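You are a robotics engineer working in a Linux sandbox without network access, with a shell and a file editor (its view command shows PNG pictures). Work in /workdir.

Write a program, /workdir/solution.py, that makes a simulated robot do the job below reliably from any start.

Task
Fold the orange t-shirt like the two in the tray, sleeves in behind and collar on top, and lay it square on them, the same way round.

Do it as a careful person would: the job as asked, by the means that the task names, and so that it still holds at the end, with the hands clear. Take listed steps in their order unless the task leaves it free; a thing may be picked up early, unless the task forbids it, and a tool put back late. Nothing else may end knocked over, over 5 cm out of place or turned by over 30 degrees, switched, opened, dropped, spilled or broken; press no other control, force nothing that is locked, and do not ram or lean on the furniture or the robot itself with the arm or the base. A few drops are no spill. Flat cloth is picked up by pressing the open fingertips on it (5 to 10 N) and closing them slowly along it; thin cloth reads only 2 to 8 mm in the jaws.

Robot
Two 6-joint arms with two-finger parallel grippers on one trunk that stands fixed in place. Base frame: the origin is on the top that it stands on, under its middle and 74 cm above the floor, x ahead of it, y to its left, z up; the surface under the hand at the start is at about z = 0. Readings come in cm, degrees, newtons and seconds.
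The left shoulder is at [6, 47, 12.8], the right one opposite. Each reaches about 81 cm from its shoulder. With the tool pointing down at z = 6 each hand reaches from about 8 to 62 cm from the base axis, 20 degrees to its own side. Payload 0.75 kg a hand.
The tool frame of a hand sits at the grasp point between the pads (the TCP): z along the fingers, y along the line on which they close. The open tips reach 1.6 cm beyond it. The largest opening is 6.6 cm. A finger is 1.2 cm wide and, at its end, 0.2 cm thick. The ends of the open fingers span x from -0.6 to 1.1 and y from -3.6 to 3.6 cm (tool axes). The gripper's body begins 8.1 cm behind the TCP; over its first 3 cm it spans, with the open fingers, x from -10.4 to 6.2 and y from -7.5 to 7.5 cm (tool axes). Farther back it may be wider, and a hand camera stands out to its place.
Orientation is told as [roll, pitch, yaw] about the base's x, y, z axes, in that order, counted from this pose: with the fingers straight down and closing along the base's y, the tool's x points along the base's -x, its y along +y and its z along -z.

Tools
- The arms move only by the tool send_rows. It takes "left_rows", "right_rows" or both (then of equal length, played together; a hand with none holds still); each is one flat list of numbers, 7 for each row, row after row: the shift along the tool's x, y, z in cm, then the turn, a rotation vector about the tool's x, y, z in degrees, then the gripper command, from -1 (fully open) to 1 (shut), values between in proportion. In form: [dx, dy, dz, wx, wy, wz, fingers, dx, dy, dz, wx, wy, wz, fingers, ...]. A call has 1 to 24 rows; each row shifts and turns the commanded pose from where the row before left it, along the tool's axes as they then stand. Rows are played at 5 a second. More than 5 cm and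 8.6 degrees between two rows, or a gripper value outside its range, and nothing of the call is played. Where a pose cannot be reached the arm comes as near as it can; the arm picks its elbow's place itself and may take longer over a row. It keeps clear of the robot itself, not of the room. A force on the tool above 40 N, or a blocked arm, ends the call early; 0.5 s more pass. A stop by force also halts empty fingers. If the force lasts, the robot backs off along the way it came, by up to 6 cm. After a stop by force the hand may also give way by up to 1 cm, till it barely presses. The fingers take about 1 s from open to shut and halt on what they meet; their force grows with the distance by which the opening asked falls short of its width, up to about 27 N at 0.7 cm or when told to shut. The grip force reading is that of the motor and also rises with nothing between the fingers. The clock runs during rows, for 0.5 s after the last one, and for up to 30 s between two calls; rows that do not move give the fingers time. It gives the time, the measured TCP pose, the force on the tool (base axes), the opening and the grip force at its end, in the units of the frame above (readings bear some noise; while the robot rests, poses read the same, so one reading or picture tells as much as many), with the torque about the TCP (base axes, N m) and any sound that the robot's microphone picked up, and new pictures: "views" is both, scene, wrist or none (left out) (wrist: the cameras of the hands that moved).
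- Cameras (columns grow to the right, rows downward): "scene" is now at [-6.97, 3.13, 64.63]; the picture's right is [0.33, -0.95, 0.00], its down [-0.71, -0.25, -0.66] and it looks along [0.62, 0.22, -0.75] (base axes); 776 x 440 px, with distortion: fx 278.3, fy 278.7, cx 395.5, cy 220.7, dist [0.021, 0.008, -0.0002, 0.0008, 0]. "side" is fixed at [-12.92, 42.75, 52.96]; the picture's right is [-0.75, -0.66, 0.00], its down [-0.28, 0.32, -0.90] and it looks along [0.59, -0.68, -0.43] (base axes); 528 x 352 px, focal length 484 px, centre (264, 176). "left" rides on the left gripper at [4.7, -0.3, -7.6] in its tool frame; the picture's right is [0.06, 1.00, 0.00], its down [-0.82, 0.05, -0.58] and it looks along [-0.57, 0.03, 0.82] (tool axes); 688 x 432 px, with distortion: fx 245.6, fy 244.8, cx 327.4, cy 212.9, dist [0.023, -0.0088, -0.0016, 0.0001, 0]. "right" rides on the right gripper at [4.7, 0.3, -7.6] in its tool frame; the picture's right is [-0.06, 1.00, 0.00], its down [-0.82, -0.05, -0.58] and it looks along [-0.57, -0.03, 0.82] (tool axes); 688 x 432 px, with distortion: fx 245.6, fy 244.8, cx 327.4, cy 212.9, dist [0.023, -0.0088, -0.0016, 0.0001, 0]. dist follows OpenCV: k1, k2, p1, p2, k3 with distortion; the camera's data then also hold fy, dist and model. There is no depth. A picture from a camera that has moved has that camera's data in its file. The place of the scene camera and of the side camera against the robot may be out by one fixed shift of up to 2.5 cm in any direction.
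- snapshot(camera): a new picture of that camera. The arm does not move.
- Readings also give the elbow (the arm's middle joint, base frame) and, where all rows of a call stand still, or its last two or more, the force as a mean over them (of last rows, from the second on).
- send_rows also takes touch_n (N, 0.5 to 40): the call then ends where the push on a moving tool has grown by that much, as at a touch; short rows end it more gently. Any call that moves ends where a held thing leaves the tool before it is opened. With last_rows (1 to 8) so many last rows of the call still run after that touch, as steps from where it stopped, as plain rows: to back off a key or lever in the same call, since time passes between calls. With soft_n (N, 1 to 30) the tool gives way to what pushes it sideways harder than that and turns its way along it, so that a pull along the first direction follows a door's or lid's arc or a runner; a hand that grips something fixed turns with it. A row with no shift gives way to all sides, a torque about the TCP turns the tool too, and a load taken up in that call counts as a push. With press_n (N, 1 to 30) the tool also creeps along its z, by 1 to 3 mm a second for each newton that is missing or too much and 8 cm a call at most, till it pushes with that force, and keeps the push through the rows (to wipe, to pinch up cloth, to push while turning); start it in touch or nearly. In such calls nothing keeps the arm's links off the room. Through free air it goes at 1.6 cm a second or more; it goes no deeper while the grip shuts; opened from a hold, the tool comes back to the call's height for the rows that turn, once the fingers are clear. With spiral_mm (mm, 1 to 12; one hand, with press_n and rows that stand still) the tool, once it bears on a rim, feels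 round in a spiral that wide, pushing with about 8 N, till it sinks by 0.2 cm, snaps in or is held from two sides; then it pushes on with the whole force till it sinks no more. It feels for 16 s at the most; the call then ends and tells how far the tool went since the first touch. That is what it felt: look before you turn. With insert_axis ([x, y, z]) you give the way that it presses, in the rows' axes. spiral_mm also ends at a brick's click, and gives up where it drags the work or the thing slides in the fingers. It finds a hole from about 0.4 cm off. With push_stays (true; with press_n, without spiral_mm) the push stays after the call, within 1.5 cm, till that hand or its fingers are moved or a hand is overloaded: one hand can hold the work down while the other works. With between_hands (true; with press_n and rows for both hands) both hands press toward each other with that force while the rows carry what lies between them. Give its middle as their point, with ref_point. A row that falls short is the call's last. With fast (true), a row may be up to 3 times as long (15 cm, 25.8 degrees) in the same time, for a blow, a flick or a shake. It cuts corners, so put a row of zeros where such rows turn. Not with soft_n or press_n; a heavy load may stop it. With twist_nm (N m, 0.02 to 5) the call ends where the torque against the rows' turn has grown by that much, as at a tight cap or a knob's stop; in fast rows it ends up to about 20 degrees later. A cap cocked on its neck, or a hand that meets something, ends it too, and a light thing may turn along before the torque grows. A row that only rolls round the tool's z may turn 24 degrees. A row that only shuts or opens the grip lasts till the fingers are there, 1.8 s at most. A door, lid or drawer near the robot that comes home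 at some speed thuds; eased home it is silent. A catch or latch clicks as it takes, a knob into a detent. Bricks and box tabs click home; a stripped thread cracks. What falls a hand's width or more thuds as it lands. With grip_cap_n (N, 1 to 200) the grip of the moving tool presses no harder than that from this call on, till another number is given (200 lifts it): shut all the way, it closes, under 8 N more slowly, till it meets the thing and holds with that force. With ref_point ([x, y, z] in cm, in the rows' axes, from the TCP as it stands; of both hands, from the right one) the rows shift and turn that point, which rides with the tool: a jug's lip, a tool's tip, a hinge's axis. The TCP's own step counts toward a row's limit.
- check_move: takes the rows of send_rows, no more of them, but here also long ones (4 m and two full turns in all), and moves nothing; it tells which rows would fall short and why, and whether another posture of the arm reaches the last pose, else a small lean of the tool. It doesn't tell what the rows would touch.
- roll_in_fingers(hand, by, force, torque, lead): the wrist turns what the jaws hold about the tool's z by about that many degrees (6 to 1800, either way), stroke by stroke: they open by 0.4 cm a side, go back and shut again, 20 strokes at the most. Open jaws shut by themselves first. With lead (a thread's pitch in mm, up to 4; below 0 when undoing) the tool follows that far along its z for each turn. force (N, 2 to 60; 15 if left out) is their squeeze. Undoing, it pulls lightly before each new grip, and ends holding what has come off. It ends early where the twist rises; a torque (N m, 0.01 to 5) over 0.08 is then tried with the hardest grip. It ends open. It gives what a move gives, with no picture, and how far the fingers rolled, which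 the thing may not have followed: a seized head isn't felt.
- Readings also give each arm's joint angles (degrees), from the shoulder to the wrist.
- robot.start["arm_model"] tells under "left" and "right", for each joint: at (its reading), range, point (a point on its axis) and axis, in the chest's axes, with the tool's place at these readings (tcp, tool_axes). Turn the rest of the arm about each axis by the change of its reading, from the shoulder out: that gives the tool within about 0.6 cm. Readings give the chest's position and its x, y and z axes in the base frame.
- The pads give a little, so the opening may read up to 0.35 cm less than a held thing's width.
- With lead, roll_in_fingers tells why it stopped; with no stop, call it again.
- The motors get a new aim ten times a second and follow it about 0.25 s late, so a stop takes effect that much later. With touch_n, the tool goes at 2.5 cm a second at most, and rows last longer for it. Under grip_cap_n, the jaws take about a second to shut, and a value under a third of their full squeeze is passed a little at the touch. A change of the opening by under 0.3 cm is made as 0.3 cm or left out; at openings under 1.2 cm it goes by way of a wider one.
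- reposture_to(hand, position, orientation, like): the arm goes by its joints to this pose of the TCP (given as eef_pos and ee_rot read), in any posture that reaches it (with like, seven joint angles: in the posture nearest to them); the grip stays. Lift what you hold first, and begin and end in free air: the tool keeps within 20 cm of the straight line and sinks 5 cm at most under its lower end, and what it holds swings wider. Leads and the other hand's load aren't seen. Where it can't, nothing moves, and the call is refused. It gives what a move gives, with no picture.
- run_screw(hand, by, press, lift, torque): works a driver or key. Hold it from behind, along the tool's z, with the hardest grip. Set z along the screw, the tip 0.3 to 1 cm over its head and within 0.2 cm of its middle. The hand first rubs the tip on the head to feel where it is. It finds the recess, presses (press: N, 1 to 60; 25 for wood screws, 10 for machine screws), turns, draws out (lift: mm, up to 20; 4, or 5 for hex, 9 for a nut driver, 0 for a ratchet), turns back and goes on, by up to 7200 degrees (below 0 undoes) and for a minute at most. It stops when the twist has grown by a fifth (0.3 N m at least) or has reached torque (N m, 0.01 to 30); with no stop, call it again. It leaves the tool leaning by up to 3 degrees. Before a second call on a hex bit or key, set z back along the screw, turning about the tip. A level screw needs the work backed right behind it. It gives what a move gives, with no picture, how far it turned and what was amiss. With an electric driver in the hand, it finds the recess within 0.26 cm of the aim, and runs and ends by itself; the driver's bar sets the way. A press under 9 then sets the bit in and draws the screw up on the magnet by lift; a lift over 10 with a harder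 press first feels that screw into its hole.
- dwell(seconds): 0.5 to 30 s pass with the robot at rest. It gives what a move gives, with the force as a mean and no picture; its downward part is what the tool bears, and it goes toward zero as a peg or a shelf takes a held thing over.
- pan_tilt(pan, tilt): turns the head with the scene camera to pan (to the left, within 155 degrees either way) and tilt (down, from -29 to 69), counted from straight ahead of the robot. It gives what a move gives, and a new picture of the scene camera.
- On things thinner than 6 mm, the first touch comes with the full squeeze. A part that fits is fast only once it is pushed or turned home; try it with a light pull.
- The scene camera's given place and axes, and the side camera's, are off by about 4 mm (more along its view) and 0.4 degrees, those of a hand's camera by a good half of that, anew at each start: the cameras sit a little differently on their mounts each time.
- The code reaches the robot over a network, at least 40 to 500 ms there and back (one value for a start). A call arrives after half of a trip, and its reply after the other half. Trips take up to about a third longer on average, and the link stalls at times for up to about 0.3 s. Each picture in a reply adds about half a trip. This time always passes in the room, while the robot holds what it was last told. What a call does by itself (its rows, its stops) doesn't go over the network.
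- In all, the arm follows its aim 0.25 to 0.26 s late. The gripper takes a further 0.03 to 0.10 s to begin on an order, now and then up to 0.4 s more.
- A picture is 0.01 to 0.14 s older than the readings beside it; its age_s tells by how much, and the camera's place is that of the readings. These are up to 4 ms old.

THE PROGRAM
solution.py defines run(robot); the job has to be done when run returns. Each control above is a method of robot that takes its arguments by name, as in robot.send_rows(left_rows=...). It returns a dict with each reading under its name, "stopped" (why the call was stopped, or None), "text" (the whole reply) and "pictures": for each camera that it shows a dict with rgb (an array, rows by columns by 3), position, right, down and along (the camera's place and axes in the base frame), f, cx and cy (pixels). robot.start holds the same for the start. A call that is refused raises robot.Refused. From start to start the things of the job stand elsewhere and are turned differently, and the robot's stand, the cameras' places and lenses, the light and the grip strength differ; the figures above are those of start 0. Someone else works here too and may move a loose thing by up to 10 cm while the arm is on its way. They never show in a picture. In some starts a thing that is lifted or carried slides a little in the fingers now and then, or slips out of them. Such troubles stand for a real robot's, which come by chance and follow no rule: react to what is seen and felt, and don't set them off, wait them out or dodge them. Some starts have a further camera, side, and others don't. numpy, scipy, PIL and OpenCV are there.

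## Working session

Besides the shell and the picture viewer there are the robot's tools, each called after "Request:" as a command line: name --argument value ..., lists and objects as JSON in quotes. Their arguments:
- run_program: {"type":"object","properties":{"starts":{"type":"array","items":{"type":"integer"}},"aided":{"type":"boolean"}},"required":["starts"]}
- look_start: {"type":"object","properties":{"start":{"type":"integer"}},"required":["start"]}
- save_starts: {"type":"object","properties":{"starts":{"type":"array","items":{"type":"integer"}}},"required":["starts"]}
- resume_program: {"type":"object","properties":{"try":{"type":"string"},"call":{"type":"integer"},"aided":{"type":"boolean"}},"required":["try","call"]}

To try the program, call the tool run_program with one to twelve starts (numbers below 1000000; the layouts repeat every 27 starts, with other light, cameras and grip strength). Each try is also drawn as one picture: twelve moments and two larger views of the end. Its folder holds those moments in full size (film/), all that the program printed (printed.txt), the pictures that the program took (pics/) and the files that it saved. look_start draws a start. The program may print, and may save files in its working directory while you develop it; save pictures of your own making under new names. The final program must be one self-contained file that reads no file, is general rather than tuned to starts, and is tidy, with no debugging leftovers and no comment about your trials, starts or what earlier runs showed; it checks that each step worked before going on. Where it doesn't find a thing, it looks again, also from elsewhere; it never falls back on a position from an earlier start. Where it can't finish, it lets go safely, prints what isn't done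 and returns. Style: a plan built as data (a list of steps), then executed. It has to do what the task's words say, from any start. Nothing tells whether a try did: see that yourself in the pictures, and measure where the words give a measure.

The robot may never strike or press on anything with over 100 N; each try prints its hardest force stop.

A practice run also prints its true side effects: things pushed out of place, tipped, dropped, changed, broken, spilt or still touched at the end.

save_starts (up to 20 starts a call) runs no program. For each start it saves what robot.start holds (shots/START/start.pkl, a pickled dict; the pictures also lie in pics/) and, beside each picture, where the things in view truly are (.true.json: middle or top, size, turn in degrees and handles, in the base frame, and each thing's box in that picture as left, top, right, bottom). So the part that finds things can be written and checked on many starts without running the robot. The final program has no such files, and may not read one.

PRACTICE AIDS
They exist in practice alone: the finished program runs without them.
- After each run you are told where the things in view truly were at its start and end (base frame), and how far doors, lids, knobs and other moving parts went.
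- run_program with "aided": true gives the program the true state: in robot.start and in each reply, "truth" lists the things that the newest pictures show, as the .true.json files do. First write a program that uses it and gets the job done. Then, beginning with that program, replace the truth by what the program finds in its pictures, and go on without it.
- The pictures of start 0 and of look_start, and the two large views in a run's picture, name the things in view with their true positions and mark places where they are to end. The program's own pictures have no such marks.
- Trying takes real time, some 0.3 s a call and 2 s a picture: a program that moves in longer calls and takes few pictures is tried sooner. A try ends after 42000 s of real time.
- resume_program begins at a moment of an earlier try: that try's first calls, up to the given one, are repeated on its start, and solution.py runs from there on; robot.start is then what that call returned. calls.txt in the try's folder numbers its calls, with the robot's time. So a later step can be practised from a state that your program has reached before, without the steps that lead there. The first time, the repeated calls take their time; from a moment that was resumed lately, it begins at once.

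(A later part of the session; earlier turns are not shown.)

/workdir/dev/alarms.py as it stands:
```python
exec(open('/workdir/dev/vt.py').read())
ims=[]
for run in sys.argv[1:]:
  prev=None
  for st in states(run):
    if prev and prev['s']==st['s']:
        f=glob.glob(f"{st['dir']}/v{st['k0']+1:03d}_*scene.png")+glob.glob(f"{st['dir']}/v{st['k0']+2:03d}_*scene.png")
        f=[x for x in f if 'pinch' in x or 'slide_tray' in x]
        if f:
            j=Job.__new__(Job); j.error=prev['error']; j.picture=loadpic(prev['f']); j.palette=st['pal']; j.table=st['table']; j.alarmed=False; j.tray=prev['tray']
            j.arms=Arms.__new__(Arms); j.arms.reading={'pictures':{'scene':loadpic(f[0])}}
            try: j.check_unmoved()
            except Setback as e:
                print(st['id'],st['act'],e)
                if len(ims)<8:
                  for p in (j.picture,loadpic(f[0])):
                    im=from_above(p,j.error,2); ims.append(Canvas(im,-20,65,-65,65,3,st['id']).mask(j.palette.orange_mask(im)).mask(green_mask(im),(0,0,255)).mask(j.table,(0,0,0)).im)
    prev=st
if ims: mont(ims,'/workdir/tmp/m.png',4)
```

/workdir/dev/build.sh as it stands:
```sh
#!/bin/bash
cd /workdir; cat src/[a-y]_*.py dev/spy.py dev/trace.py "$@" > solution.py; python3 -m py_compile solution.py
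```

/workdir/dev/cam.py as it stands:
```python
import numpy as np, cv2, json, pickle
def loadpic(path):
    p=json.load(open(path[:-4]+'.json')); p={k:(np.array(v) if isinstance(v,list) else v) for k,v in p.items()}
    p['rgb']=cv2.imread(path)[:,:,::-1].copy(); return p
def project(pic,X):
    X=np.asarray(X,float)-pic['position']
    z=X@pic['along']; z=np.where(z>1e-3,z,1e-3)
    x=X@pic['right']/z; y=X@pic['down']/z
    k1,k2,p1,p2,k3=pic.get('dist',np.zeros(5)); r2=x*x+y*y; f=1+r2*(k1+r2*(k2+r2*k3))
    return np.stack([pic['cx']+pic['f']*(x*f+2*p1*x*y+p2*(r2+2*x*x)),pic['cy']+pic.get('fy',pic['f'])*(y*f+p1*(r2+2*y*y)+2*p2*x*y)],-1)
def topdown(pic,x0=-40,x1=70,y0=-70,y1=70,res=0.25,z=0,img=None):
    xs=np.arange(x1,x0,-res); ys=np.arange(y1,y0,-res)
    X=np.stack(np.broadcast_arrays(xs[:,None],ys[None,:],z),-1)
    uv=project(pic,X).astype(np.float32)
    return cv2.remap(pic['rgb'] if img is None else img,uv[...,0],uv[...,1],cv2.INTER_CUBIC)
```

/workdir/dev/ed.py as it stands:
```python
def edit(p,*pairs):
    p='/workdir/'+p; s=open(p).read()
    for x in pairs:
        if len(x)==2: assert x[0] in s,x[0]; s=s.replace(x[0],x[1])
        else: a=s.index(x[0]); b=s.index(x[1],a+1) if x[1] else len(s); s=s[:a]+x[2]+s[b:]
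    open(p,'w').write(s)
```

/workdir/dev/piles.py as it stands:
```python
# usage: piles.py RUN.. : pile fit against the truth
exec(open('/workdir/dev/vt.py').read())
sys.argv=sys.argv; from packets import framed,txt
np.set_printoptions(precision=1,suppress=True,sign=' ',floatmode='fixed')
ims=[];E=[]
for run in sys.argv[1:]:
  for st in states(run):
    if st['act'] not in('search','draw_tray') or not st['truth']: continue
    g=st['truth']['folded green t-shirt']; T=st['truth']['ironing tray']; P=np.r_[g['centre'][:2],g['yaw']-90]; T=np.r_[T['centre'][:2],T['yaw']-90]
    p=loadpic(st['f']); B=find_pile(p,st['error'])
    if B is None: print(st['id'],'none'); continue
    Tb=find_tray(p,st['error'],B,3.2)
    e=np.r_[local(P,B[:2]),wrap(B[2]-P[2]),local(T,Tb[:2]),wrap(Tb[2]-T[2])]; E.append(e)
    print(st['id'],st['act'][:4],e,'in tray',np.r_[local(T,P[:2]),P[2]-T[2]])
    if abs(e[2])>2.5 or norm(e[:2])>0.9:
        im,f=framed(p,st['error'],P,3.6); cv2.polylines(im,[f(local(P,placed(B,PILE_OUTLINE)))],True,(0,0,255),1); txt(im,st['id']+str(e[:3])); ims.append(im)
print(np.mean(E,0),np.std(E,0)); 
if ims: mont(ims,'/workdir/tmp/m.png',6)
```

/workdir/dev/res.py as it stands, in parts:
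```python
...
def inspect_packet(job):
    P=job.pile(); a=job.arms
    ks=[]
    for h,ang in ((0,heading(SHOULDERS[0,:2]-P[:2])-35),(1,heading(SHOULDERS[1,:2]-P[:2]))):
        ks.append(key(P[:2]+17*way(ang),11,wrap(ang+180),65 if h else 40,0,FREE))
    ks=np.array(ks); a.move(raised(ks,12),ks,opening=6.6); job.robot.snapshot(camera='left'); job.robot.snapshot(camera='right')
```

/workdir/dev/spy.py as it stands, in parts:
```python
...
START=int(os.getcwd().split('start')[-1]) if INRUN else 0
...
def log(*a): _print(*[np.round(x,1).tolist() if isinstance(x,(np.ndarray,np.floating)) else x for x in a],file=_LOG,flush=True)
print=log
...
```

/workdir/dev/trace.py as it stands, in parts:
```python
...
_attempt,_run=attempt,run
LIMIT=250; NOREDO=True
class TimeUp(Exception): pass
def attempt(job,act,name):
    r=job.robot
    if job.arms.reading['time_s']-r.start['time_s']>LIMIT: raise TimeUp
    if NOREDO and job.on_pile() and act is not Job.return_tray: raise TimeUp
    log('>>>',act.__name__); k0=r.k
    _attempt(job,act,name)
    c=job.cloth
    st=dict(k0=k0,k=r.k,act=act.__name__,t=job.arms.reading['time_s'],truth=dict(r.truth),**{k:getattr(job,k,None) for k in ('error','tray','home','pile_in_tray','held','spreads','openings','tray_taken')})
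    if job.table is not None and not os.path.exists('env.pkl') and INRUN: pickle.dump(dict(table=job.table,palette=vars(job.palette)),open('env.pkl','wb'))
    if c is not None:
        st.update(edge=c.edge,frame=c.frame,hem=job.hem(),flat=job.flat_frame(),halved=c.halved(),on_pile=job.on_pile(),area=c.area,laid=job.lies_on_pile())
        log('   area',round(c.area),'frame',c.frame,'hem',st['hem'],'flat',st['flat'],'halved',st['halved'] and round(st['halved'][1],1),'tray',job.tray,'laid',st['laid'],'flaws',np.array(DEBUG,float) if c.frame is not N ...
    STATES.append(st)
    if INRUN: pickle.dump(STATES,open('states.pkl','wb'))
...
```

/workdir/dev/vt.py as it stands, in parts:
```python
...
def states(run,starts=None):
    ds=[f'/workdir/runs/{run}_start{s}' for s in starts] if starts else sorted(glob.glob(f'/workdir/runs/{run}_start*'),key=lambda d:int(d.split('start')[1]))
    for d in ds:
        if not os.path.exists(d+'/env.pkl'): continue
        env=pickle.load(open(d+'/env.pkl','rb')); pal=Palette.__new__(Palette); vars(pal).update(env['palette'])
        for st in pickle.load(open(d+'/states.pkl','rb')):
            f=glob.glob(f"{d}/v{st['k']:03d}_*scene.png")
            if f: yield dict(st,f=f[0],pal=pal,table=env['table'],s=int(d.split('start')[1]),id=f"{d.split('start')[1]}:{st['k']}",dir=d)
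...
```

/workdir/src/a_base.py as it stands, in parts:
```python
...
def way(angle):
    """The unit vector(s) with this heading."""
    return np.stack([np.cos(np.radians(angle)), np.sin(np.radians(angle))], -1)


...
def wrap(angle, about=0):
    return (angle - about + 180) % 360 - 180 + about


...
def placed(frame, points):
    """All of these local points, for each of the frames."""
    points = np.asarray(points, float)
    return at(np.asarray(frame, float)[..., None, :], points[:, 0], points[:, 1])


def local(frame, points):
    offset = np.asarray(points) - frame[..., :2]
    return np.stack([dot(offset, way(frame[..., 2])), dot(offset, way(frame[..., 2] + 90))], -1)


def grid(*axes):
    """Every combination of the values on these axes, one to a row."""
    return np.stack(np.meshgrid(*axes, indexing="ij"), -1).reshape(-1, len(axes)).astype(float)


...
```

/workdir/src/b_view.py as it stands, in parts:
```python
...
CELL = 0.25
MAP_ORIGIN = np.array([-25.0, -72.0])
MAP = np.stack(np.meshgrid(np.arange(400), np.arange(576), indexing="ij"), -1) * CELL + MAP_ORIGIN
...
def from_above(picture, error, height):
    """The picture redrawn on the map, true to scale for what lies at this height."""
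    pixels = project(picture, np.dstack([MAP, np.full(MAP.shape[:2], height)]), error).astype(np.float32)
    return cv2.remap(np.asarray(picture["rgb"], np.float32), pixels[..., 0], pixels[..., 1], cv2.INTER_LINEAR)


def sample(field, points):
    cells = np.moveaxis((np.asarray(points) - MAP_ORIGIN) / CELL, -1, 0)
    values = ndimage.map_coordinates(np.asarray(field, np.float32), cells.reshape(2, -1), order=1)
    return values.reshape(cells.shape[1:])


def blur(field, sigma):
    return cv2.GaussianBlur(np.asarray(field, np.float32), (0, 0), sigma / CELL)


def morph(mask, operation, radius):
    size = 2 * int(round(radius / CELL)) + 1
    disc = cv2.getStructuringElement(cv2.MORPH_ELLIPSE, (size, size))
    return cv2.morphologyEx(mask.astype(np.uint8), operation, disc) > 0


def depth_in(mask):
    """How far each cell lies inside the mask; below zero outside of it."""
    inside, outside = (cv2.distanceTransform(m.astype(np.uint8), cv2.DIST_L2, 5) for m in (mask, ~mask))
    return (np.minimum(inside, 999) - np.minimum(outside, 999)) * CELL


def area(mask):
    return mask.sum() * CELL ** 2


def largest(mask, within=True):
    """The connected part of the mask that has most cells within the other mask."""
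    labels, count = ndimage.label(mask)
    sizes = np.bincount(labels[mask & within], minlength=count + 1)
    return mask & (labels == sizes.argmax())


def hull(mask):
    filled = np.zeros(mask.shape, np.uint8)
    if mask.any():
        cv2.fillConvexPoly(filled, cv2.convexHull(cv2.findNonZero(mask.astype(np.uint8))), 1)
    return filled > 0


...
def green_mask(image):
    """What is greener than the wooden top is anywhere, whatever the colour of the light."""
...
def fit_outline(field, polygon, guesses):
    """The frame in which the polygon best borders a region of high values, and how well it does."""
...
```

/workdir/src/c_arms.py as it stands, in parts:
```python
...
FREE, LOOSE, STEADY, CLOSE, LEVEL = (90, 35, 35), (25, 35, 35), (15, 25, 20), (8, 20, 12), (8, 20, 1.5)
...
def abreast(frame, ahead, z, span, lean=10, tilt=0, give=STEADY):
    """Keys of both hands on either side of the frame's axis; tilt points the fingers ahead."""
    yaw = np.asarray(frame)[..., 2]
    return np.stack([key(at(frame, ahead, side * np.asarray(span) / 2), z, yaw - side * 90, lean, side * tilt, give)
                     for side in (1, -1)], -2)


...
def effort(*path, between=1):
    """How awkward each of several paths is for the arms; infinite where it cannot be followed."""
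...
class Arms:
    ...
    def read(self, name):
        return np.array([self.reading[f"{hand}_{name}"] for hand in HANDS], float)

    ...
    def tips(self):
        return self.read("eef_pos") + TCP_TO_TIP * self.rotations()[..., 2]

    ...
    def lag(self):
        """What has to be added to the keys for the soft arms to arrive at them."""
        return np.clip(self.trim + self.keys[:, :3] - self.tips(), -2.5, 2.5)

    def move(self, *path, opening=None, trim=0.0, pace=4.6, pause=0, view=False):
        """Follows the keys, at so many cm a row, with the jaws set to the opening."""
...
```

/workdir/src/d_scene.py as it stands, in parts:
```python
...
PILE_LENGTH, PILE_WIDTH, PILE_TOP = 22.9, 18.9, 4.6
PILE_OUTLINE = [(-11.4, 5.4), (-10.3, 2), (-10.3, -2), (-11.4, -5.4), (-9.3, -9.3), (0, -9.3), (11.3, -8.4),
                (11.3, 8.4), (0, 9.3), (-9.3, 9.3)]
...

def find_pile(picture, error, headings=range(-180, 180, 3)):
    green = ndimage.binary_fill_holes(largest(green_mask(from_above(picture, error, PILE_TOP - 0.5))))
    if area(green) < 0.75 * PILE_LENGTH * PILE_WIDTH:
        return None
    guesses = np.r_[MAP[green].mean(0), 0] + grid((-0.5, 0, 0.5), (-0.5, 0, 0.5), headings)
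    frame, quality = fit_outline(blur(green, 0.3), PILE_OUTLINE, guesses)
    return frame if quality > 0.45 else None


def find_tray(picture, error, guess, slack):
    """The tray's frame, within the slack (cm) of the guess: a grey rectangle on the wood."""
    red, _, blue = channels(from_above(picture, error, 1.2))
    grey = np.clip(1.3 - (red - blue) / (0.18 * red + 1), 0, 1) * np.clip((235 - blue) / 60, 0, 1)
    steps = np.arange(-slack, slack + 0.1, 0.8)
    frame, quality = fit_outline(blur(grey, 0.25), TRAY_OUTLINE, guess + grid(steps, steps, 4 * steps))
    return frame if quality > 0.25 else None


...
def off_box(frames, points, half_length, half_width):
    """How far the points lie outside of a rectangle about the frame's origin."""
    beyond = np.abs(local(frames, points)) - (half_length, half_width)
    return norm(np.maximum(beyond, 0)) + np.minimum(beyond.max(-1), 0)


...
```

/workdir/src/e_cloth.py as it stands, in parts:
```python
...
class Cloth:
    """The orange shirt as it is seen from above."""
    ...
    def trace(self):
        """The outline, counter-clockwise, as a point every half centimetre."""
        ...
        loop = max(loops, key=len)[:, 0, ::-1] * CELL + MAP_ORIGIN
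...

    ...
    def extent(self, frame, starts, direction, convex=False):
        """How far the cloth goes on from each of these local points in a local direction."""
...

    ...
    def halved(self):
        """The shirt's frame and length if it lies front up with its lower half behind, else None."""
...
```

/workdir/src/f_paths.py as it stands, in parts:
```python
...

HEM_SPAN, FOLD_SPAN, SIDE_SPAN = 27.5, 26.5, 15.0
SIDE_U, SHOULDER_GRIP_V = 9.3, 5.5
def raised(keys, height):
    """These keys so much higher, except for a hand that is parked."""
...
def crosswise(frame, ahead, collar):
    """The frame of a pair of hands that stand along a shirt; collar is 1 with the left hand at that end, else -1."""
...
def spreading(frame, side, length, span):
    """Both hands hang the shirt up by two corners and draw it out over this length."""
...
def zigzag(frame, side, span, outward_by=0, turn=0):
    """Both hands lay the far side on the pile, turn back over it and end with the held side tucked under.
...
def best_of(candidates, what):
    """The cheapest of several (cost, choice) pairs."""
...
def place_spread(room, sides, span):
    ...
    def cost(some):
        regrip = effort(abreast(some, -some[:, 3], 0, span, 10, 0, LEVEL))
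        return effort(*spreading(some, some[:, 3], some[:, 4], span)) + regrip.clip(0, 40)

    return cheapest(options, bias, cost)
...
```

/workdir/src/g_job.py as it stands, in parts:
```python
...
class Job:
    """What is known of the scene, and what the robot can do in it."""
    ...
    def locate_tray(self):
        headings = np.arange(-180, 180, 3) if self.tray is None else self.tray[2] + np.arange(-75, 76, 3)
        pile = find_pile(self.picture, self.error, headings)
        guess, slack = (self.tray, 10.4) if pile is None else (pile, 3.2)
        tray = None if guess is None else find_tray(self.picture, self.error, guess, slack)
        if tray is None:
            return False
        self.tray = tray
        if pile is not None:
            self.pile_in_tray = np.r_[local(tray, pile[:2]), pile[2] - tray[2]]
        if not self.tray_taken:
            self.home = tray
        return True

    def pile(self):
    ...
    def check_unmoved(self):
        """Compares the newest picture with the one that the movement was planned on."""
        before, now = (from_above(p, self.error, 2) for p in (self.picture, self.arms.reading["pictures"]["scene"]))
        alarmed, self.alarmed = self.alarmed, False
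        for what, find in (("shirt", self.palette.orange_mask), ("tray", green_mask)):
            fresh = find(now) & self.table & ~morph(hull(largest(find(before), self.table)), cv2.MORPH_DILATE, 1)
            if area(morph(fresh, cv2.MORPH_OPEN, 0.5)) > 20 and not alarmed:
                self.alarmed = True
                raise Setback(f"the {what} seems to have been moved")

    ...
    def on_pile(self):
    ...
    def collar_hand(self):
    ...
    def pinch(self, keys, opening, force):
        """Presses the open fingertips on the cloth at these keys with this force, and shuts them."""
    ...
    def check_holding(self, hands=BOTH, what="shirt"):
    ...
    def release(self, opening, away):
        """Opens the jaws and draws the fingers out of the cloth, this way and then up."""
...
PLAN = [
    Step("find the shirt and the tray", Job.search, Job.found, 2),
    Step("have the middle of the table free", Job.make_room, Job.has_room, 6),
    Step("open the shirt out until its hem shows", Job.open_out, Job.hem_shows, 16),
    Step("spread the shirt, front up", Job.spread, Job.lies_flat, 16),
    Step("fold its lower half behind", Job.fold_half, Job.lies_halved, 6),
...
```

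```bash
cd /workdir && python3 - <<'E'
import sys; sys.path.insert(0,'dev')
from ed import edit
edit('src/d_scene.py',('def find_pile(picture','def find_tray','''def find_pile(picture, error, known=None):
    """The green shirt's frame; its outline and the seams of its collar tell which way round it lies."""
    image = from_above(picture, error, PILE_TOP - 0.5)
    green = ndimage.binary_fill_holes(largest(green_mask(image)))
    if area(green) < 0.75 * PILE_LENGTH * PILE_WIDTH:
        return None
    field, nudges = blur(green, 0.3), (-0.5, 0, 0.5)
    frame = fit_outline(field, PILE_OUTLINE, np.r_[MAP[green].mean(0), 0] + grid(nudges, nudges, range(0, 360, 3)))[0]
    shade = np.log(image[..., 0] + 10)
    seams = np.maximum(blur(shade, 0.9) - blur(shade, 0.3), 0)
    ends = frame + grid([0], [0], (0, 180))
    collars = sample(seams, placed(ends, grid(np.arange(-8.5, -3, 0.5), np.arange(-5, 5.1, 0.5)))).mean(-1)
    frame = ends[np.argmax(collars if known is None else way(ends[:, 2]) @ way(known[2]))]
    frame[2] = wrap(frame[2])
    frame, quality = fit_outline(field, PILE_OUTLINE, frame + grid(nudges, nudges, (-3, 0, 3)))
    return frame if quality > 0.55 else None


'''))
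edit('src/g_job.py',("        headings = np.arange(-180, 180, 3) if self.tray is None else self.tray[2] + np.arange(-75, 76, 3)\n",""),("find_pile(self.picture, self.error, headings)","find_pile(self.picture, self.error, self.tray)"),
("            fresh = find(now) &","            if area(morph(fresh",'''            beyond = -depth_in(hull(largest(find(before), self.table)))
            fresh = find(now) & self.table & (beyond > 1) & (beyond < 11)
'''))
E
python3 dev/piles.py 028 032 | tail -1; python3 dev/alarms.py 028 032
cat > tmp/x.py <<'E'
exec(open('/workdir/dev/vt.py').read())
np.set_printoptions(precision=1,suppress=True,sign=' ',floatmode='fixed',linewidth=200)
for st in states('032'):
    if st['act']=='fold_sides' and st.get('on_pile'):
        rec=[x for x in pickle.load(open(st['dir']+'/rec.pkl','rb')) if st['k0']<x[0]<=st['k']]
        print(st['id'],[ (t['top_z'],t['centre'][2]) for k,tag,r in rec[-6:] for t in r['truth'] if 'orange' in t['name']])
E
python3 tmp/x.py
```

```text
[-0.1  0.2  0.8 -0.0  0.1  0.1] [ 0.3  0.1  0.4  0.1  0.1  0.4]
55:6 open_out the shirt seems to have been moved
61:87 return_tray the tray seems to have been moved
61:94 return_tray the tray seems to have been moved
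54:58 [(10.5, 6.2), (10.2, 6.1), (10.2, 6.1), (10.2, 6.0), (9.3, 5.9), (9.3, 5.9)]
55:59 [(9.0, 6.4), (9.0, 6.3), (9.0, 6.3), (9.0, 6.2), (8.8, 6.2), (8.8, 6.2)]
56:58 [(9.3, 6.4), (9.2, 6.3), (8.7, 6.2), (8.7, 6.2), (8.6, 6.1), (8.6, 6.1)]
60:59 [(10.5, 6.3), (9.6, 6.1), (9.1, 6.0), (9.1, 6.0), (9.1, 5.9), (9.1, 5.9)]
61:83 [(12.0, 6.5), (11.6, 6.4), (11.7, 6.3), (11.6, 6.3), (11.3, 6.2), (10.7, 6.2)]
63:63 [(10.0, 6.1), (9.6, 6.0), (9.5, 5.9), (9.5, 5.9), (8.2, 5.7), (8.2, 5.7)]
64:63 [(9.6, 6.2), (9.4, 6.1), (9.4, 6.0), (9.4, 6.0), (8.8, 5.9), (8.7, 5.9)]
65:56 [(9.4, 6.1), (8.9, 5.9), (8.2, 5.8), (7.6, 5.8), (7.6, 5.7), (7.6, 5.7)]
72:58 [(10.0, 6.1), (9.6, 6.0), (9.6, 6.0), (9.6, 6.0), (8.6, 5.9), (8.6, 5.9)]
75:58 [(8.4, 6.0), (8.2, 5.9), (8.5, 5.8), (8.4, 5.8), (8.0, 5.8), (8.0, 5.8)]
76:67 [(9.2, 6.1), (8.9, 6.0), (8.9, 5.9), (8.8, 5.9), (8.4, 5.8), (8.4, 5.8)]
```

```bash
cd /workdir && python3 - <<'E'
import sys; sys.path.insert(0,'dev')
from ed import edit
edit('src/g_job.py',('        for what, find in (("shirt"','            fresh = find(now)','''        for what, find, region in (("shirt", self.palette.orange_mask, depth_in(self.cloth.mask) > -6),
                                   ("tray", green_mask, off_box(self.tray, MAP, 15, 11.75) < 4)):
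            beyond = -depth_in(hull(find(before) & region))
'''))
edit('src/f_paths.py',("        regrip = effort(abreast(some, -some[:, 3], 0, span, 10, 0, LEVEL))\n        return effort(*spreading(some, some[:, 3], some[:, 4], span)) + regrip.clip(0, 40)",
"""        regrip = effort(abreast(some, -some[:, 3], 0, span, 10, 0, LEVEL))
        retreat = abreast(some, -3 * some[:, 3], 3, span, 10, 20 * some[:, 3])
        return effort(*spreading(some, some[:, 3], some[:, 4], span), retreat) + regrip.clip(0, 40)"""),("HEM_SPAN, FOLD_SPAN, SIDE_SPAN = 27.5, 26.5, 15.0","HEM_SPAN, SIDE_SPAN = 27.5, 15.0"))
edit('dev/alarms.py',("j.tray=prev['tray']","j.tray=prev['tray']; j.cloth=Cloth.__new__(Cloth); m=np.zeros(MAP.shape[:2],np.uint8); cv2.fillPoly(m,[((prev['edge']-MAP_ORIGIN)/CELL)[:,::-1].astype(np.int32)],1); j.cloth.mask=m>0"))
edit('dev/trace.py',("LIMIT=250; NOREDO=True","LIMIT=250; NOREDO=True; NORETURN=False"),("if NOREDO and job.on_pile() and act is not Job.return_tray: raise TimeUp","if NOREDO and job.on_pile() and (NORETURN or act is not Job.return_tray): raise TimeUp"))
E
python3 dev/alarms.py 032
cat > dev/x33.py <<'E'
NORETURN=True; LIMIT=190
# (collar hand ahead, z), (fold hand ahead, z), tilt
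PATHS=dict(
 A=[(-6.5,31,-7.5,32,0),(11.1,17,10.1,18,0),(2.2,9.5,1.2,10.3,18),(-6.5,3,-7.8,3,35)],
 B=[(-4.8,31,-5.8,32,0),(12.2,14,11.2,15,0),(3,8,2,8.8,18),(-6.5,3,-7.8,3,35)],
 C=[(-4.8,31,-5.8,32,0),(11.2,15,10.2,16,0),(7,6,6.5,6.5,18),(-6.5,3,-7.8,3,35)],
 D=[(-6.5,31,-6.5,32,0),(0,22,0,23,0),(14,15.5,13,16.5,0),(5,7,4,7.5,18),(-6.5,3,-7.8,3,35)])
def zz(frame,side,collar,span,P):
    out=[]
    for a,z,fa,fz,t in P:
        k=abreast(frame,side*a,PILE_TOP+z,span,22,side*t,CLOSE); k[(collar+1)//2,:3]+=np.r_[side*(fa-a)*way(frame[2]),fz-z]; out.append(k)
    return out
def measure(job,tag,side,collar):
    t=job.robot.truth; o,g=t['orange t-shirt'],t['folded green t-shirt']; P=np.r_[g['centre'][:2],g['yaw']-90]; s=-side*collar
    if 'corners' not in o: log('M',tag,'no corners'); return
    c=np.c_[local(P,np.array(o['corners'])[:,:2])*(1,s),np.array(o['corners'])[:,2]]; q=np.array([c[(c[:,:2]@d).argmax()] for d in ((-1,-1),(1,-1),(-1,1),(1,1))])
    log('M',tag,collar,side,np.r_[q[:,1],q[[0,2,1,3],0],local(P,o['neck'][:2])*(1,s),o['top_z']])
def fold_sides(self):
    (shirt, length), collar = self.cloth.halved(), self.collar_hand()
    span = length - 2.4 - SHOULDER_GRIP_V
    pair = crosswise(shirt, SHOULDER_GRIP_V + span / 2, collar)
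    frame = crosswise(self.pile(), SHOULDER_GRIP_V + (span - length) / 2 + 0.5, collar)
    choices = []
    for side in (1, -1):
        grips = abreast(pair, -side * SIDE_U, 0, span, 22, 0, LEVEL)
        sleeve = self.cloth.extent(pair, [(0, 0)], 90 + 90 * side)[0]
        cost = effort(grips) + effort(*zigzag(frame, side, span)) + np.clip(22 - sleeve, 0, 6)
        choices.append((cost, (side, grips)))
    side, grips = best_of(choices, "fold the sides in")
    self.pinch(grips, (6.4, 4.5)[::collar], 16)
    a=self.arms
    a.move(abreast(pair, -side * 3, 10, span, 22, 0, CLOSE), abreast(pair, 0, 33, span, 22, 0, CLOSE))
    order=('ABCD'*2)[START%4:][:4]
    for n in order:
        touch,*mid,back,end=zz(frame,side,collar,span+0.3,PATHS[n])
        a.move(raised(touch,5),raised(touch,1),pause=3); self.check_holding()
        a.move(touch,*mid,trim=a.lag()*(0.5,0.5,1),pace=2.5)
        log('   miss at turn',(a.tips()-a.keys[:,:3]))
        a.move(back,end,trim=a.lag()*(0,0,1),pace=2.5)
        a.move(trim=a.lag(),view=True); measure(self,n,side,collar)
        if n!=order[-1]: a.move(*(abreast(frame, 2 * side, PILE_TOP + z, span-1, 22, 0, CLOSE) for z in (14, 26)))
    self.release(2.4, -4 * side * way(frame[2])); measure(self,'rel',side,collar)
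    F=crosswise(self.pile(), 0.3, collar)
    for ahead,sp,z in ((-6.5,17,0),(6.5,17,0),(7,8,0),(7,19,-0.5)):
        k=abreast(F,side*ahead,PILE_TOP+z,sp,22 if sp>12 else 32,0,CLOSE)
        a.move(raised(k,8),k,opening=3.5,pace=3); a.move(raised(k,8)); measure(self,f'pat{ahead}_{sp}',side,collar)
    a.move(raised(k,18)); inspect_packet(self); a.move(raised(a.keys,12))
Job.fold_sides=fold_sides
PLAN[6]=PLAN[6]._replace(act=fold_sides)
E
dev/build.sh dev/res.py dev/x33.py; cat tmp/dry.py | head -30
```

```text
55:6 open_out the shirt seems to have been moved
import sys; sys.path.insert(0,'/workdir/dev')
exec(open('solution.py').read())
from fake import Fake
from cam import loadpic
seq=['runs/023_start19/v008_cal_scene.png','runs/010_start19/v016_diag_scene.png','runs/010_start19/v016_diag_scene.png','runs/011_start19/v022_flat_scene.png','runs/015_start19/v009_half_scene.png','runs/015_start19/v015_tray_scene.png','runs/020_start19/v015_end_scene.png']
class F(Fake):
    def out(s,cam=None):
        r=Fake.out(s,cam); r['pictures']={'scene':s.pic}; r['left_gripper_width']=r['right_gripper_width']=.3; r['left_wrist_force']=r['right_wrist_force']=[0,0,20]; return r
f=F(19,lambda s:None); job=Job(f)
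def do(act,k):
    t=time.time(); t0=f.t; 
    try: act(job)
    except Setback as e: log('setback',e)
    t1=time.time(); f.pic=loadpic(seq[k]); job.look(); t2=time.time()
    log(act.__name__,f'cpu {t1-t:.1f}+{t2-t1:.1f} sim {f.t-t0:.0f}',[int(bool(s.holds(job))) for s in PLAN],f'{time.time()-t2:.1f}',job.tray)
do(Job.search,0); do(Job.open_out,1); do(Job.open_out,3); do(Job.spread,3); log("flaws",np.array(DEBUG)); job.all_spreads=20; do(Job.fold_half,4); do(Job.draw_tray,5); do(Job.fold_sides,6); do(Job.return_tray,0); do(Job.make_room,0); do(Job.let_go,0)
job.openings=3; do(Job.open_out,6); do(Job.open_out,0)
```

```bash
cd /workdir && sed -i 's/^from fake import Fake/from fake import Fake\nmeasure=lambda *a:None/' tmp/dry.py && python3 tmp/dry.py 2>&1 | tail -22 | cut -c1-200
```

```text
search cpu 0.0+0.7 sim 3 [1, 1, 0, 0, 0, 0, 0, 0] 0.0 [38.1, 36.2, -2.6]
open_out cpu 1.2+0.2 sim 20 [1, 1, 0, 0, 0, 0, 0, 0] 0.0 [38.1, 36.2, -2.5]
open_out cpu 1.2+0.2 sim 20 [1, 1, 1, 0, 0, 0, 0, 0] 0.1 [38.1, 36.2, -2.5]
spread cpu 1.0+0.2 sim 20 [1, 1, 1, 0, 0, 0, 0, 0] 0.1 [38.1, 36.2, -2.5]
flaws [0.2, -1.8, 0.9, 0.2, 2.0, 0.7]
fold_half cpu 1.8+0.2 sim 18 [1, 1, 0, 0, 1, 0, 0, 0] 0.0 [38.1, 36.2, -2.5]
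draw_tray cpu 0.8+0.8 sim 16 [1, 0, 0, 0, 1, 1, 0, 0] 0.0 [32.7, 23.8, -84.2]
   miss at turn [[-0.0, -0.0, 0.0], [0.0, -0.0, 0.0]]
   miss at turn [[-0.0, -0.0, 0.0], [0.0, 0.0, 0.0]]
   miss at turn [[-0.0, -0.0, 0.0], [-0.0, 0.0, 0.0]]
   miss at turn [[-0.0, -0.0, 0.0], [0.0, -0.0, 0.0]]
fold_sides cpu 2.3+0.9 sim 83 [1, 0, 0, 0, 0, 0, 0, 0] 0.0 [32.7, 23.8, -84.2]
return_tray cpu 0.6+0.2 sim 15 [1, 1, 0, 0, 0, 0, 0, 0] 0.0 [38.1, 36.2, -2.6]
make_room cpu 0.6+0.2 sim 15 [1, 1, 0, 0, 0, 0, 0, 0] 0.0 [38.1, 36.2, -2.6]
let_go cpu 0.0+0.2 sim 1 [1, 1, 0, 0, 0, 0, 0, 0] 0.0 [38.1, 36.2, -2.6]
open_out cpu 1.0+0.9 sim 20 [1, 1, 0, 0, 0, 0, 0, 0] 0.0 [35.6, 27.3, 5.8]
open_out cpu 0.9+0.2 sim 20 [1, 1, 0, 0, 0, 0, 0, 0] 0.0 [38.1, 36.2, -2.6]
```

Request:
run_program --starts '[57,58,59,62,66,67,68,70,73,78,79,80]' --aided true

```text
start 57: the program ran to its end; ended at 201 s after 73 calls; force stops 1, the hardest at 60 N; side effects: wash tray was pushed out of place; picture: runs/033_start57/film.png
truly, at the start (base frame, cm): orange t-shirt middle [7.7, -22.7, 3.4], its own corners (two of the hem, then the upper outer ends) [[11.5, -19.4, 0.1], [8.3, -25.2, 0.1], [6.1, -32.0, 0.1], [7.5, -14.8, 0.1]], the middle of its top edge [7.4, -26.0, 6.2], 18% lying open
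truly, at the end (base frame, cm): orange t-shirt middle [14.7, -15.8, 0.8], its own corners (two of the hem, then the upper outer ends) [[29.5, -16.8, 0.2], [7.6, -30.3, 0.4], [3.7, -26.0, 1.8], [31.6, -6.0, 0.9]], the middle of its top edge [19.3, -26.0, 0.6], 50% lying open; folded green t-shirt middle [17.9, 21.3, 3.5], turned 163.0 degrees; ironing tray middle [21.7, 21.6, 0.7], turned 156.0 degrees; folded blue t-shirt middle [18.6, 19.7, 1.4], turned 157.0 degrees

start 58: the program ran to its end; ended at 260 s after 96 calls; force stops 2, the hardest at 40 N; side effects: wash tray was pushed out of place; picture: runs/033_start58/film.png
truly, at the start (base frame, cm): orange t-shirt middle [32.2, 1.9, 3.4], its own corners (two of the hem, then the upper outer ends) [[34.0, 6.6, 0.1], [33.9, -0.1, 0.1], [35.1, -7.1, 0.1], [28.4, 8.9, 0.1]], the middle of its top edge [33.4, -1.2, 6.2], 18% lying open; folded green t-shirt middle [33.0, 36.9, 3.5], turned 100.0 degrees; folded blue t-shirt middle [31.9, 35.8, 1.4], turned 98.0 degrees; ironing tray middle [33.7, 36.6, 0.7], turned 99.0 degrees
truly, at the end (base frame, cm): orange t-shirt middle [32.0, 21.5, 5.9], its own corners (two of the hem, then the upper outer ends) [[30.2, 13.0, 5.6], [23.8, 13.4, 4.7], [31.8, 16.2, 4.7], [28.5, 23.1, 6.8]], the middle of its top edge [27.7, 12.9, 6.3], 27% lying open; folded green t-shirt middle [31.8, 21.5, 3.5], turned 151.0 degrees; folded blue t-shirt middle [32.1, 20.7, 1.4], turned 149.0 degrees; ironing tray middle [32.5, 21.9, 0.7], turned 150.0 degrees

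start 59: the program ran to its end; ended at 196 s after 76 calls; force stops 0; side effects: none; picture: runs/033_start59/film.png
truly, at the start (base frame, cm): orange t-shirt middle [38.2, 10.7, 3.4], its own corners (two of the hem, then the upper outer ends) [[40.7, 15.0, 0.1], [39.6, 8.5, 0.1], [39.7, 1.3, 0.1], [35.5, 18.1, 0.1]], the middle of its top edge [38.9, 7.4, 6.2], 18% lying open; folded green t-shirt middle [39.9, 44.2, 3.5], turned 90.0 degrees; folded blue t-shirt middle [38.9, 44.3, 1.4], turned 87.0 degrees; ironing tray middle [40.6, 43.8, 0.7], turned 89.0 degrees
truly, at the end (base frame, cm): orange t-shirt middle [25.6, -0.1, 0.5], its own corners (two of the hem, then the upper outer ends) [[3.4, 14.3, 1.4], [7.7, -13.4, 0.1], [34.8, -15.7, 0.8], [36.0, 23.6, 0.6]], the middle of its top edge [44.9, 0.4, 0.2], 90% lying open; folded green t-shirt middle [39.9, 44.2, 3.5], turned 90.0 degrees; folded blue t-shirt middle [38.9, 44.3, 1.4], turned 87.0 degrees; ironing tray middle [40.6, 43.8, 0.7], turned 89.0 degrees

start 62: the program ran to its end; ended at 190 s after 72 calls; force stops 0; side effects: wash tray was pushed out of place; picture: runs/033_start62/film.png
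truly, at the start (base frame, cm): orange t-shirt middle [26.8, -15.5, 3.4], its own corners (two of the hem, then the upper outer ends) [[28.5, -10.7, 0.1], [28.6, -17.4, 0.1], [30.0, -24.4, 0.1], [22.8, -8.6, 0.1]], the middle of its top edge [28.2, -18.5, 6.2], 18% lying open; folded green t-shirt middle [35.6, 29.1, 3.5], turned 109.0 degrees; folded blue t-shirt middle [34.7, 28.3, 1.4], turned 106.0 degrees; ironing tray middle [36.4, 28.8, 0.7], turned 107.0 degrees
truly, at the end (base frame, cm): orange t-shirt middle [32.8, 22.8, 5.7], its own corners (two of the hem, then the upper outer ends) [[32.1, 13.5, 5.3], [31.9, 13.5, 4.7], [33.9, 19.6, 4.7], [29.7, 22.3, 5.9]], the middle of its top edge [30.6, 12.4, 6.0], 27% lying open; folded green t-shirt middle [33.6, 21.8, 3.5], turned 168.0 degrees; folded blue t-shirt middle [33.2, 20.8, 1.4], turned 166.0 degrees; ironing tray middle [34.2, 22.3, 0.7], turned 167.0 degrees

start 66: the program ran to its end; ended at 197 s after 75 calls; force stops 7, the hardest at 46 N; side effects: none; picture: runs/033_start66/film.png
truly, at the start (base frame, cm): orange t-shirt middle [37.8, -5.2, 3.4], its own corners (two of the hem, then the upper outer ends) [[41.3, -1.5, 0.1], [38.7, -7.7, 0.1], [37.2, -14.6, 0.1], [36.9, 2.7, 0.1]], the middle of its top edge [37.9, -8.5, 6.2], 18% lying open; folded green t-shirt middle [30.9, 37.5, 3.5], turned 89.0 degrees; folded blue t-shirt middle [29.9, 37.6, 1.4], turned 87.0 degrees; ironing tray middle [31.6, 37.0, 0.7], turned 88.0 degrees
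truly, at the end (base frame, cm): orange t-shirt middle [27.0, -15.8, 0.8], its own corners (two of the hem, then the upper outer ends) [[43.2, -7.6, 0.2], [26.5, -30.7, 0.5], [19.2, -30.5, 0.6], [36.4, -4.3, 2.5]], the middle of its top edge [36.7, -20.1, 1.6], 48% lying open; folded green t-shirt middle [32.4, 40.5, 3.5], turned 101.0 degrees; folded blue t-shirt middle [31.3, 39.5, 1.4], turned 98.0 degrees; ironing tray middle [33.0, 40.2, 0.7], turned 100.0 degrees

start 67: the program ran to its end; ended at 198 s after 84 calls; force stops 1, the hardest at 56 N; side effects: none; picture: runs/033_start67/film.png
truly, at the start (base frame, cm): orange t-shirt middle [37.4, -10.7, 3.4], its own corners (two of the hem, then the upper outer ends) [[33.8, -7.2, 0.1], [39.9, -9.9, 0.1], [46.8, -11.6, 0.1], [29.5, -11.4, 0.1]], the middle of its top edge [40.7, -10.8, 6.2], 18% lying open; folded green t-shirt middle [13.1, 22.6, 3.5], turned 136.0 degrees; folded blue t-shirt middle [12.7, 21.5, 1.4], turned 134.0 degrees; ironing tray middle [14.0, 22.7, 0.7], turned 135.0 degrees
truly, at the end (base frame, cm): orange t-shirt middle [26.6, -19.4, 0.8], its own corners (two of the hem, then the upper outer ends) [[23.7, -39.5, 0.2], [27.7, -27.1, 0.6], [8.4, -4.2, 0.7], [48.4, -23.3, 0.5]], the middle of its top edge [32.1, -4.0, 0.2], 72% lying open; folded green t-shirt middle [13.1, 22.6, 3.5], turned 136.0 degrees; folded blue t-shirt middle [12.7, 21.5, 1.4], turned 134.0 degrees; ironing tray middle [14.0, 22.7, 0.7], turned 135.0 degrees

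start 68: the program ran to its end; ended at 213 s after 80 calls; force stops 0; side effects: wash tray was pushed out of place; picture: runs/033_start68/film.png
truly, at the start (base frame, cm): orange t-shirt middle [29.4, -11.2, 3.4], its own corners (two of the hem, then the upper outer ends) [[32.0, -7.0, 0.1], [30.7, -13.5, 0.1], [30.5, -20.6, 0.1], [27.0, -3.6, 0.1]], the middle of its top edge [30.0, -14.5, 6.2], 18% lying open; folded green t-shirt middle [29.8, 31.5, 3.5], turned 107.0 degrees; folded blue t-shirt middle [28.9, 30.2, 1.4], turned 105.0 degrees; ironing tray middle [30.6, 31.2, 0.7], turned 106.0 degrees
truly, at the end (base frame, cm): orange t-shirt middle [27.9, 22.5, 5.7], its own corners (two of the hem, then the upper outer ends) [[25.8, 12.2, 4.7], [25.0, 14.9, 4.7], [29.4, 20.4, 5.0], [23.7, 22.7, 5.8]], the middle of its top edge [23.4, 12.9, 5.9], 27% lying open; folded green t-shirt middle [27.2, 21.7, 3.5], turned 159.0 degrees; folded blue t-shirt middle [27.7, 20.8, 1.4], turned 156.0 degrees; ironing tray middle [27.9, 22.2, 0.7], turned 158.0 degrees

start 70: the program ran to its end; ended at 210 s after 80 calls; force stops 0; side effects: wash tray was pushed out of place; picture: runs/033_start70/film.png
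truly, at the start (base frame, cm): orange t-shirt middle [29.7, 3.9, 3.4], its own corners (two of the hem, then the upper outer ends) [[32.6, 8.0, 0.1], [30.9, 1.6, 0.1], [30.4, -5.5, 0.1], [27.7, 11.6, 0.1]], the middle of its top edge [30.2, 0.6, 6.2], 18% lying open; folded green t-shirt middle [35.4, 38.5, 3.5], turned 95.0 degrees; folded blue t-shirt middle [34.5, 38.0, 1.4], turned 92.0 degrees; ironing tray middle [36.2, 38.1, 0.7], turned 93.0 degrees
truly, at the end (base frame, cm): orange t-shirt middle [29.5, 23.7, 5.9], its own corners (two of the hem, then the upper outer ends) [[27.5, 34.0, 5.6], [29.3, 32.2, 4.7], [26.6, 24.3, 5.4], [34.0, 24.4, 6.7]], the middle of its top edge [28.5, 34.4, 5.9], 26% lying open; folded green t-shirt middle [29.5, 26.4, 3.5], turned 1.0 degrees; folded blue t-shirt middle [29.3, 27.4, 1.4], turned -1.0 degrees; ironing tray middle [29.0, 25.8, 0.7], turned 0.0 degrees

start 73: the program ran to its end; ended at 224 s after 80 calls; force stops 0; side effects: wash tray was pushed out of place; picture: runs/033_start73/film.png
truly, at the start (base frame, cm): orange t-shirt middle [32.4, -3.8, 3.4], its own corners (two of the hem, then the upper outer ends) [[33.3, 1.2, 0.1], [34.5, -5.4, 0.1], [37.0, -12.0, 0.1], [27.3, 2.3, 0.1]], the middle of its top edge [34.2, -6.6, 6.2], 18% lying open; folded green t-shirt middle [37.4, 36.4, 3.5], turned 89.0 degrees; folded blue t-shirt middle [36.3, 36.7, 1.4], turned 86.0 degrees; ironing tray middle [38.0, 35.9, 0.7], turned 88.0 degrees
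truly, at the end (base frame, cm): orange t-shirt middle [31.2, 23.8, 5.6], its own corners (two of the hem, then the upper outer ends) [[31.1, 32.4, 5.2], [31.8, 32.7, 4.7], [26.6, 22.2, 4.6], [34.3, 29.7, 5.5]], the middle of its top edge [30.3, 35.6, 4.7], 28% lying open; folded green t-shirt middle [30.5, 27.1, 3.5], turned 8.0 degrees; folded blue t-shirt middle [30.0, 28.0, 1.4], turned 5.0 degrees; ironing tray middle [30.1, 26.4, 0.7], turned 7.0 degrees

start 78: the program ran to its end; ended at 204 s after 80 calls; force stops 0; side effects: wash tray was pushed out of place; picture: runs/033_start78/film.png
truly, at the start (base frame, cm): orange t-shirt middle [35.6, 0.0, 3.4], its own corners (two of the hem, then the upper outer ends) [[36.3, 4.9, 0.1], [37.7, -1.6, 0.1], [40.6, -8.0, 0.1], [30.3, 5.8, 0.1]], the middle of its top edge [37.6, -2.7, 6.2], 18% lying open; folded green t-shirt middle [36.5, 41.2, 3.5], turned 106.0 degrees; folded blue t-shirt middle [35.5, 39.9, 1.4], turned 103.0 degrees; ironing tray middle [37.3, 41.0, 0.7], turned 104.0 degrees
truly, at the end (base frame, cm): orange t-shirt middle [34.5, 22.8, 5.8], its own corners (two of the hem, then the upper outer ends) [[32.5, 12.3, 4.8], [30.6, 13.6, 4.7], [37.0, 21.2, 5.3], [31.7, 22.1, 6.2]], the middle of its top edge [30.6, 12.9, 5.7], 26% lying open; folded green t-shirt middle [34.0, 21.7, 3.5], turned 160.0 degrees; folded blue t-shirt middle [34.5, 20.8, 1.4], turned 157.0 degrees; ironing tray middle [34.7, 22.1, 0.7], turned 159.0 degrees

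start 79: the program ran to its end; ended at 194 s after 80 calls; force stops 0; side effects: wash tray was pushed out of place; picture: runs/033_start79/film.png
truly, at the start (base frame, cm): orange t-shirt middle [33.0, 1.2, 3.4], its own corners (two of the hem, then the upper outer ends) [[36.1, 5.2, 0.1], [34.0, -1.2, 0.1], [33.1, -8.2, 0.1], [31.4, 9.0, 0.1]], the middle of its top edge [33.2, -2.1, 6.2], 18% lying open; folded green t-shirt middle [33.1, 45.3, 3.5], turned 91.0 degrees; folded blue t-shirt middle [32.1, 45.0, 1.4], turned 88.0 degrees; ironing tray middle [33.8, 44.8, 0.7], turned 90.0 degrees
truly, at the end (base frame, cm): orange t-shirt middle [25.8, 23.8, 5.6], its own corners (two of the hem, then the upper outer ends) [[23.5, 32.0, 4.7], [27.2, 33.6, 4.7], [23.0, 26.6, 4.7], [29.4, 26.7, 5.5]], the middle of its top edge [23.4, 34.7, 4.7], 29% lying open; folded green t-shirt middle [26.8, 25.1, 3.5], turned 5.0 degrees; folded blue t-shirt middle [26.1, 26.3, 1.4], turned 3.0 degrees; ironing tray middle [26.4, 24.4, 0.7], turned 4.0 degrees

start 80: the program ran to its end; ended at 234 s after 84 calls; force stops 0; side effects: wash tray was pushed out of place; picture: runs/033_start80/film.png
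truly, at the start (base frame, cm): orange t-shirt middle [15.1, 15.2, 3.4], its own corners (two of the hem, then the upper outer ends) [[11.4, 11.8, 0.1], [14.5, 17.7, 0.1], [16.5, 24.5, 0.1], [15.4, 7.2, 0.1]], the middle of its top edge [15.4, 18.5, 6.2], 18% lying open; folded green t-shirt middle [8.0, -23.8, 3.5], turned -92.0 degrees; folded blue t-shirt middle [9.0, -23.4, 1.4], turned -94.0 degrees; ironing tray middle [7.3, -23.3, 0.7], turned -93.0 degrees
truly, at the end (base frame, cm): orange t-shirt middle [20.9, -21.7, 5.9], its own corners (two of the hem, then the upper outer ends) [[26.2, -27.9, 4.7], [21.6, -28.9, 5.3], [25.7, -20.3, 5.0], [21.5, -25.7, 5.9]], the middle of its top edge [23.5, -33.2, 4.7], 28% lying open; folded green t-shirt middle [21.3, -22.7, 3.5], turned -160.0 degrees; folded blue t-shirt middle [22.0, -23.5, 1.4], turned -162.0 degrees; ironing tray middle [21.6, -21.9, 0.7], turned -161.0 degrees
```

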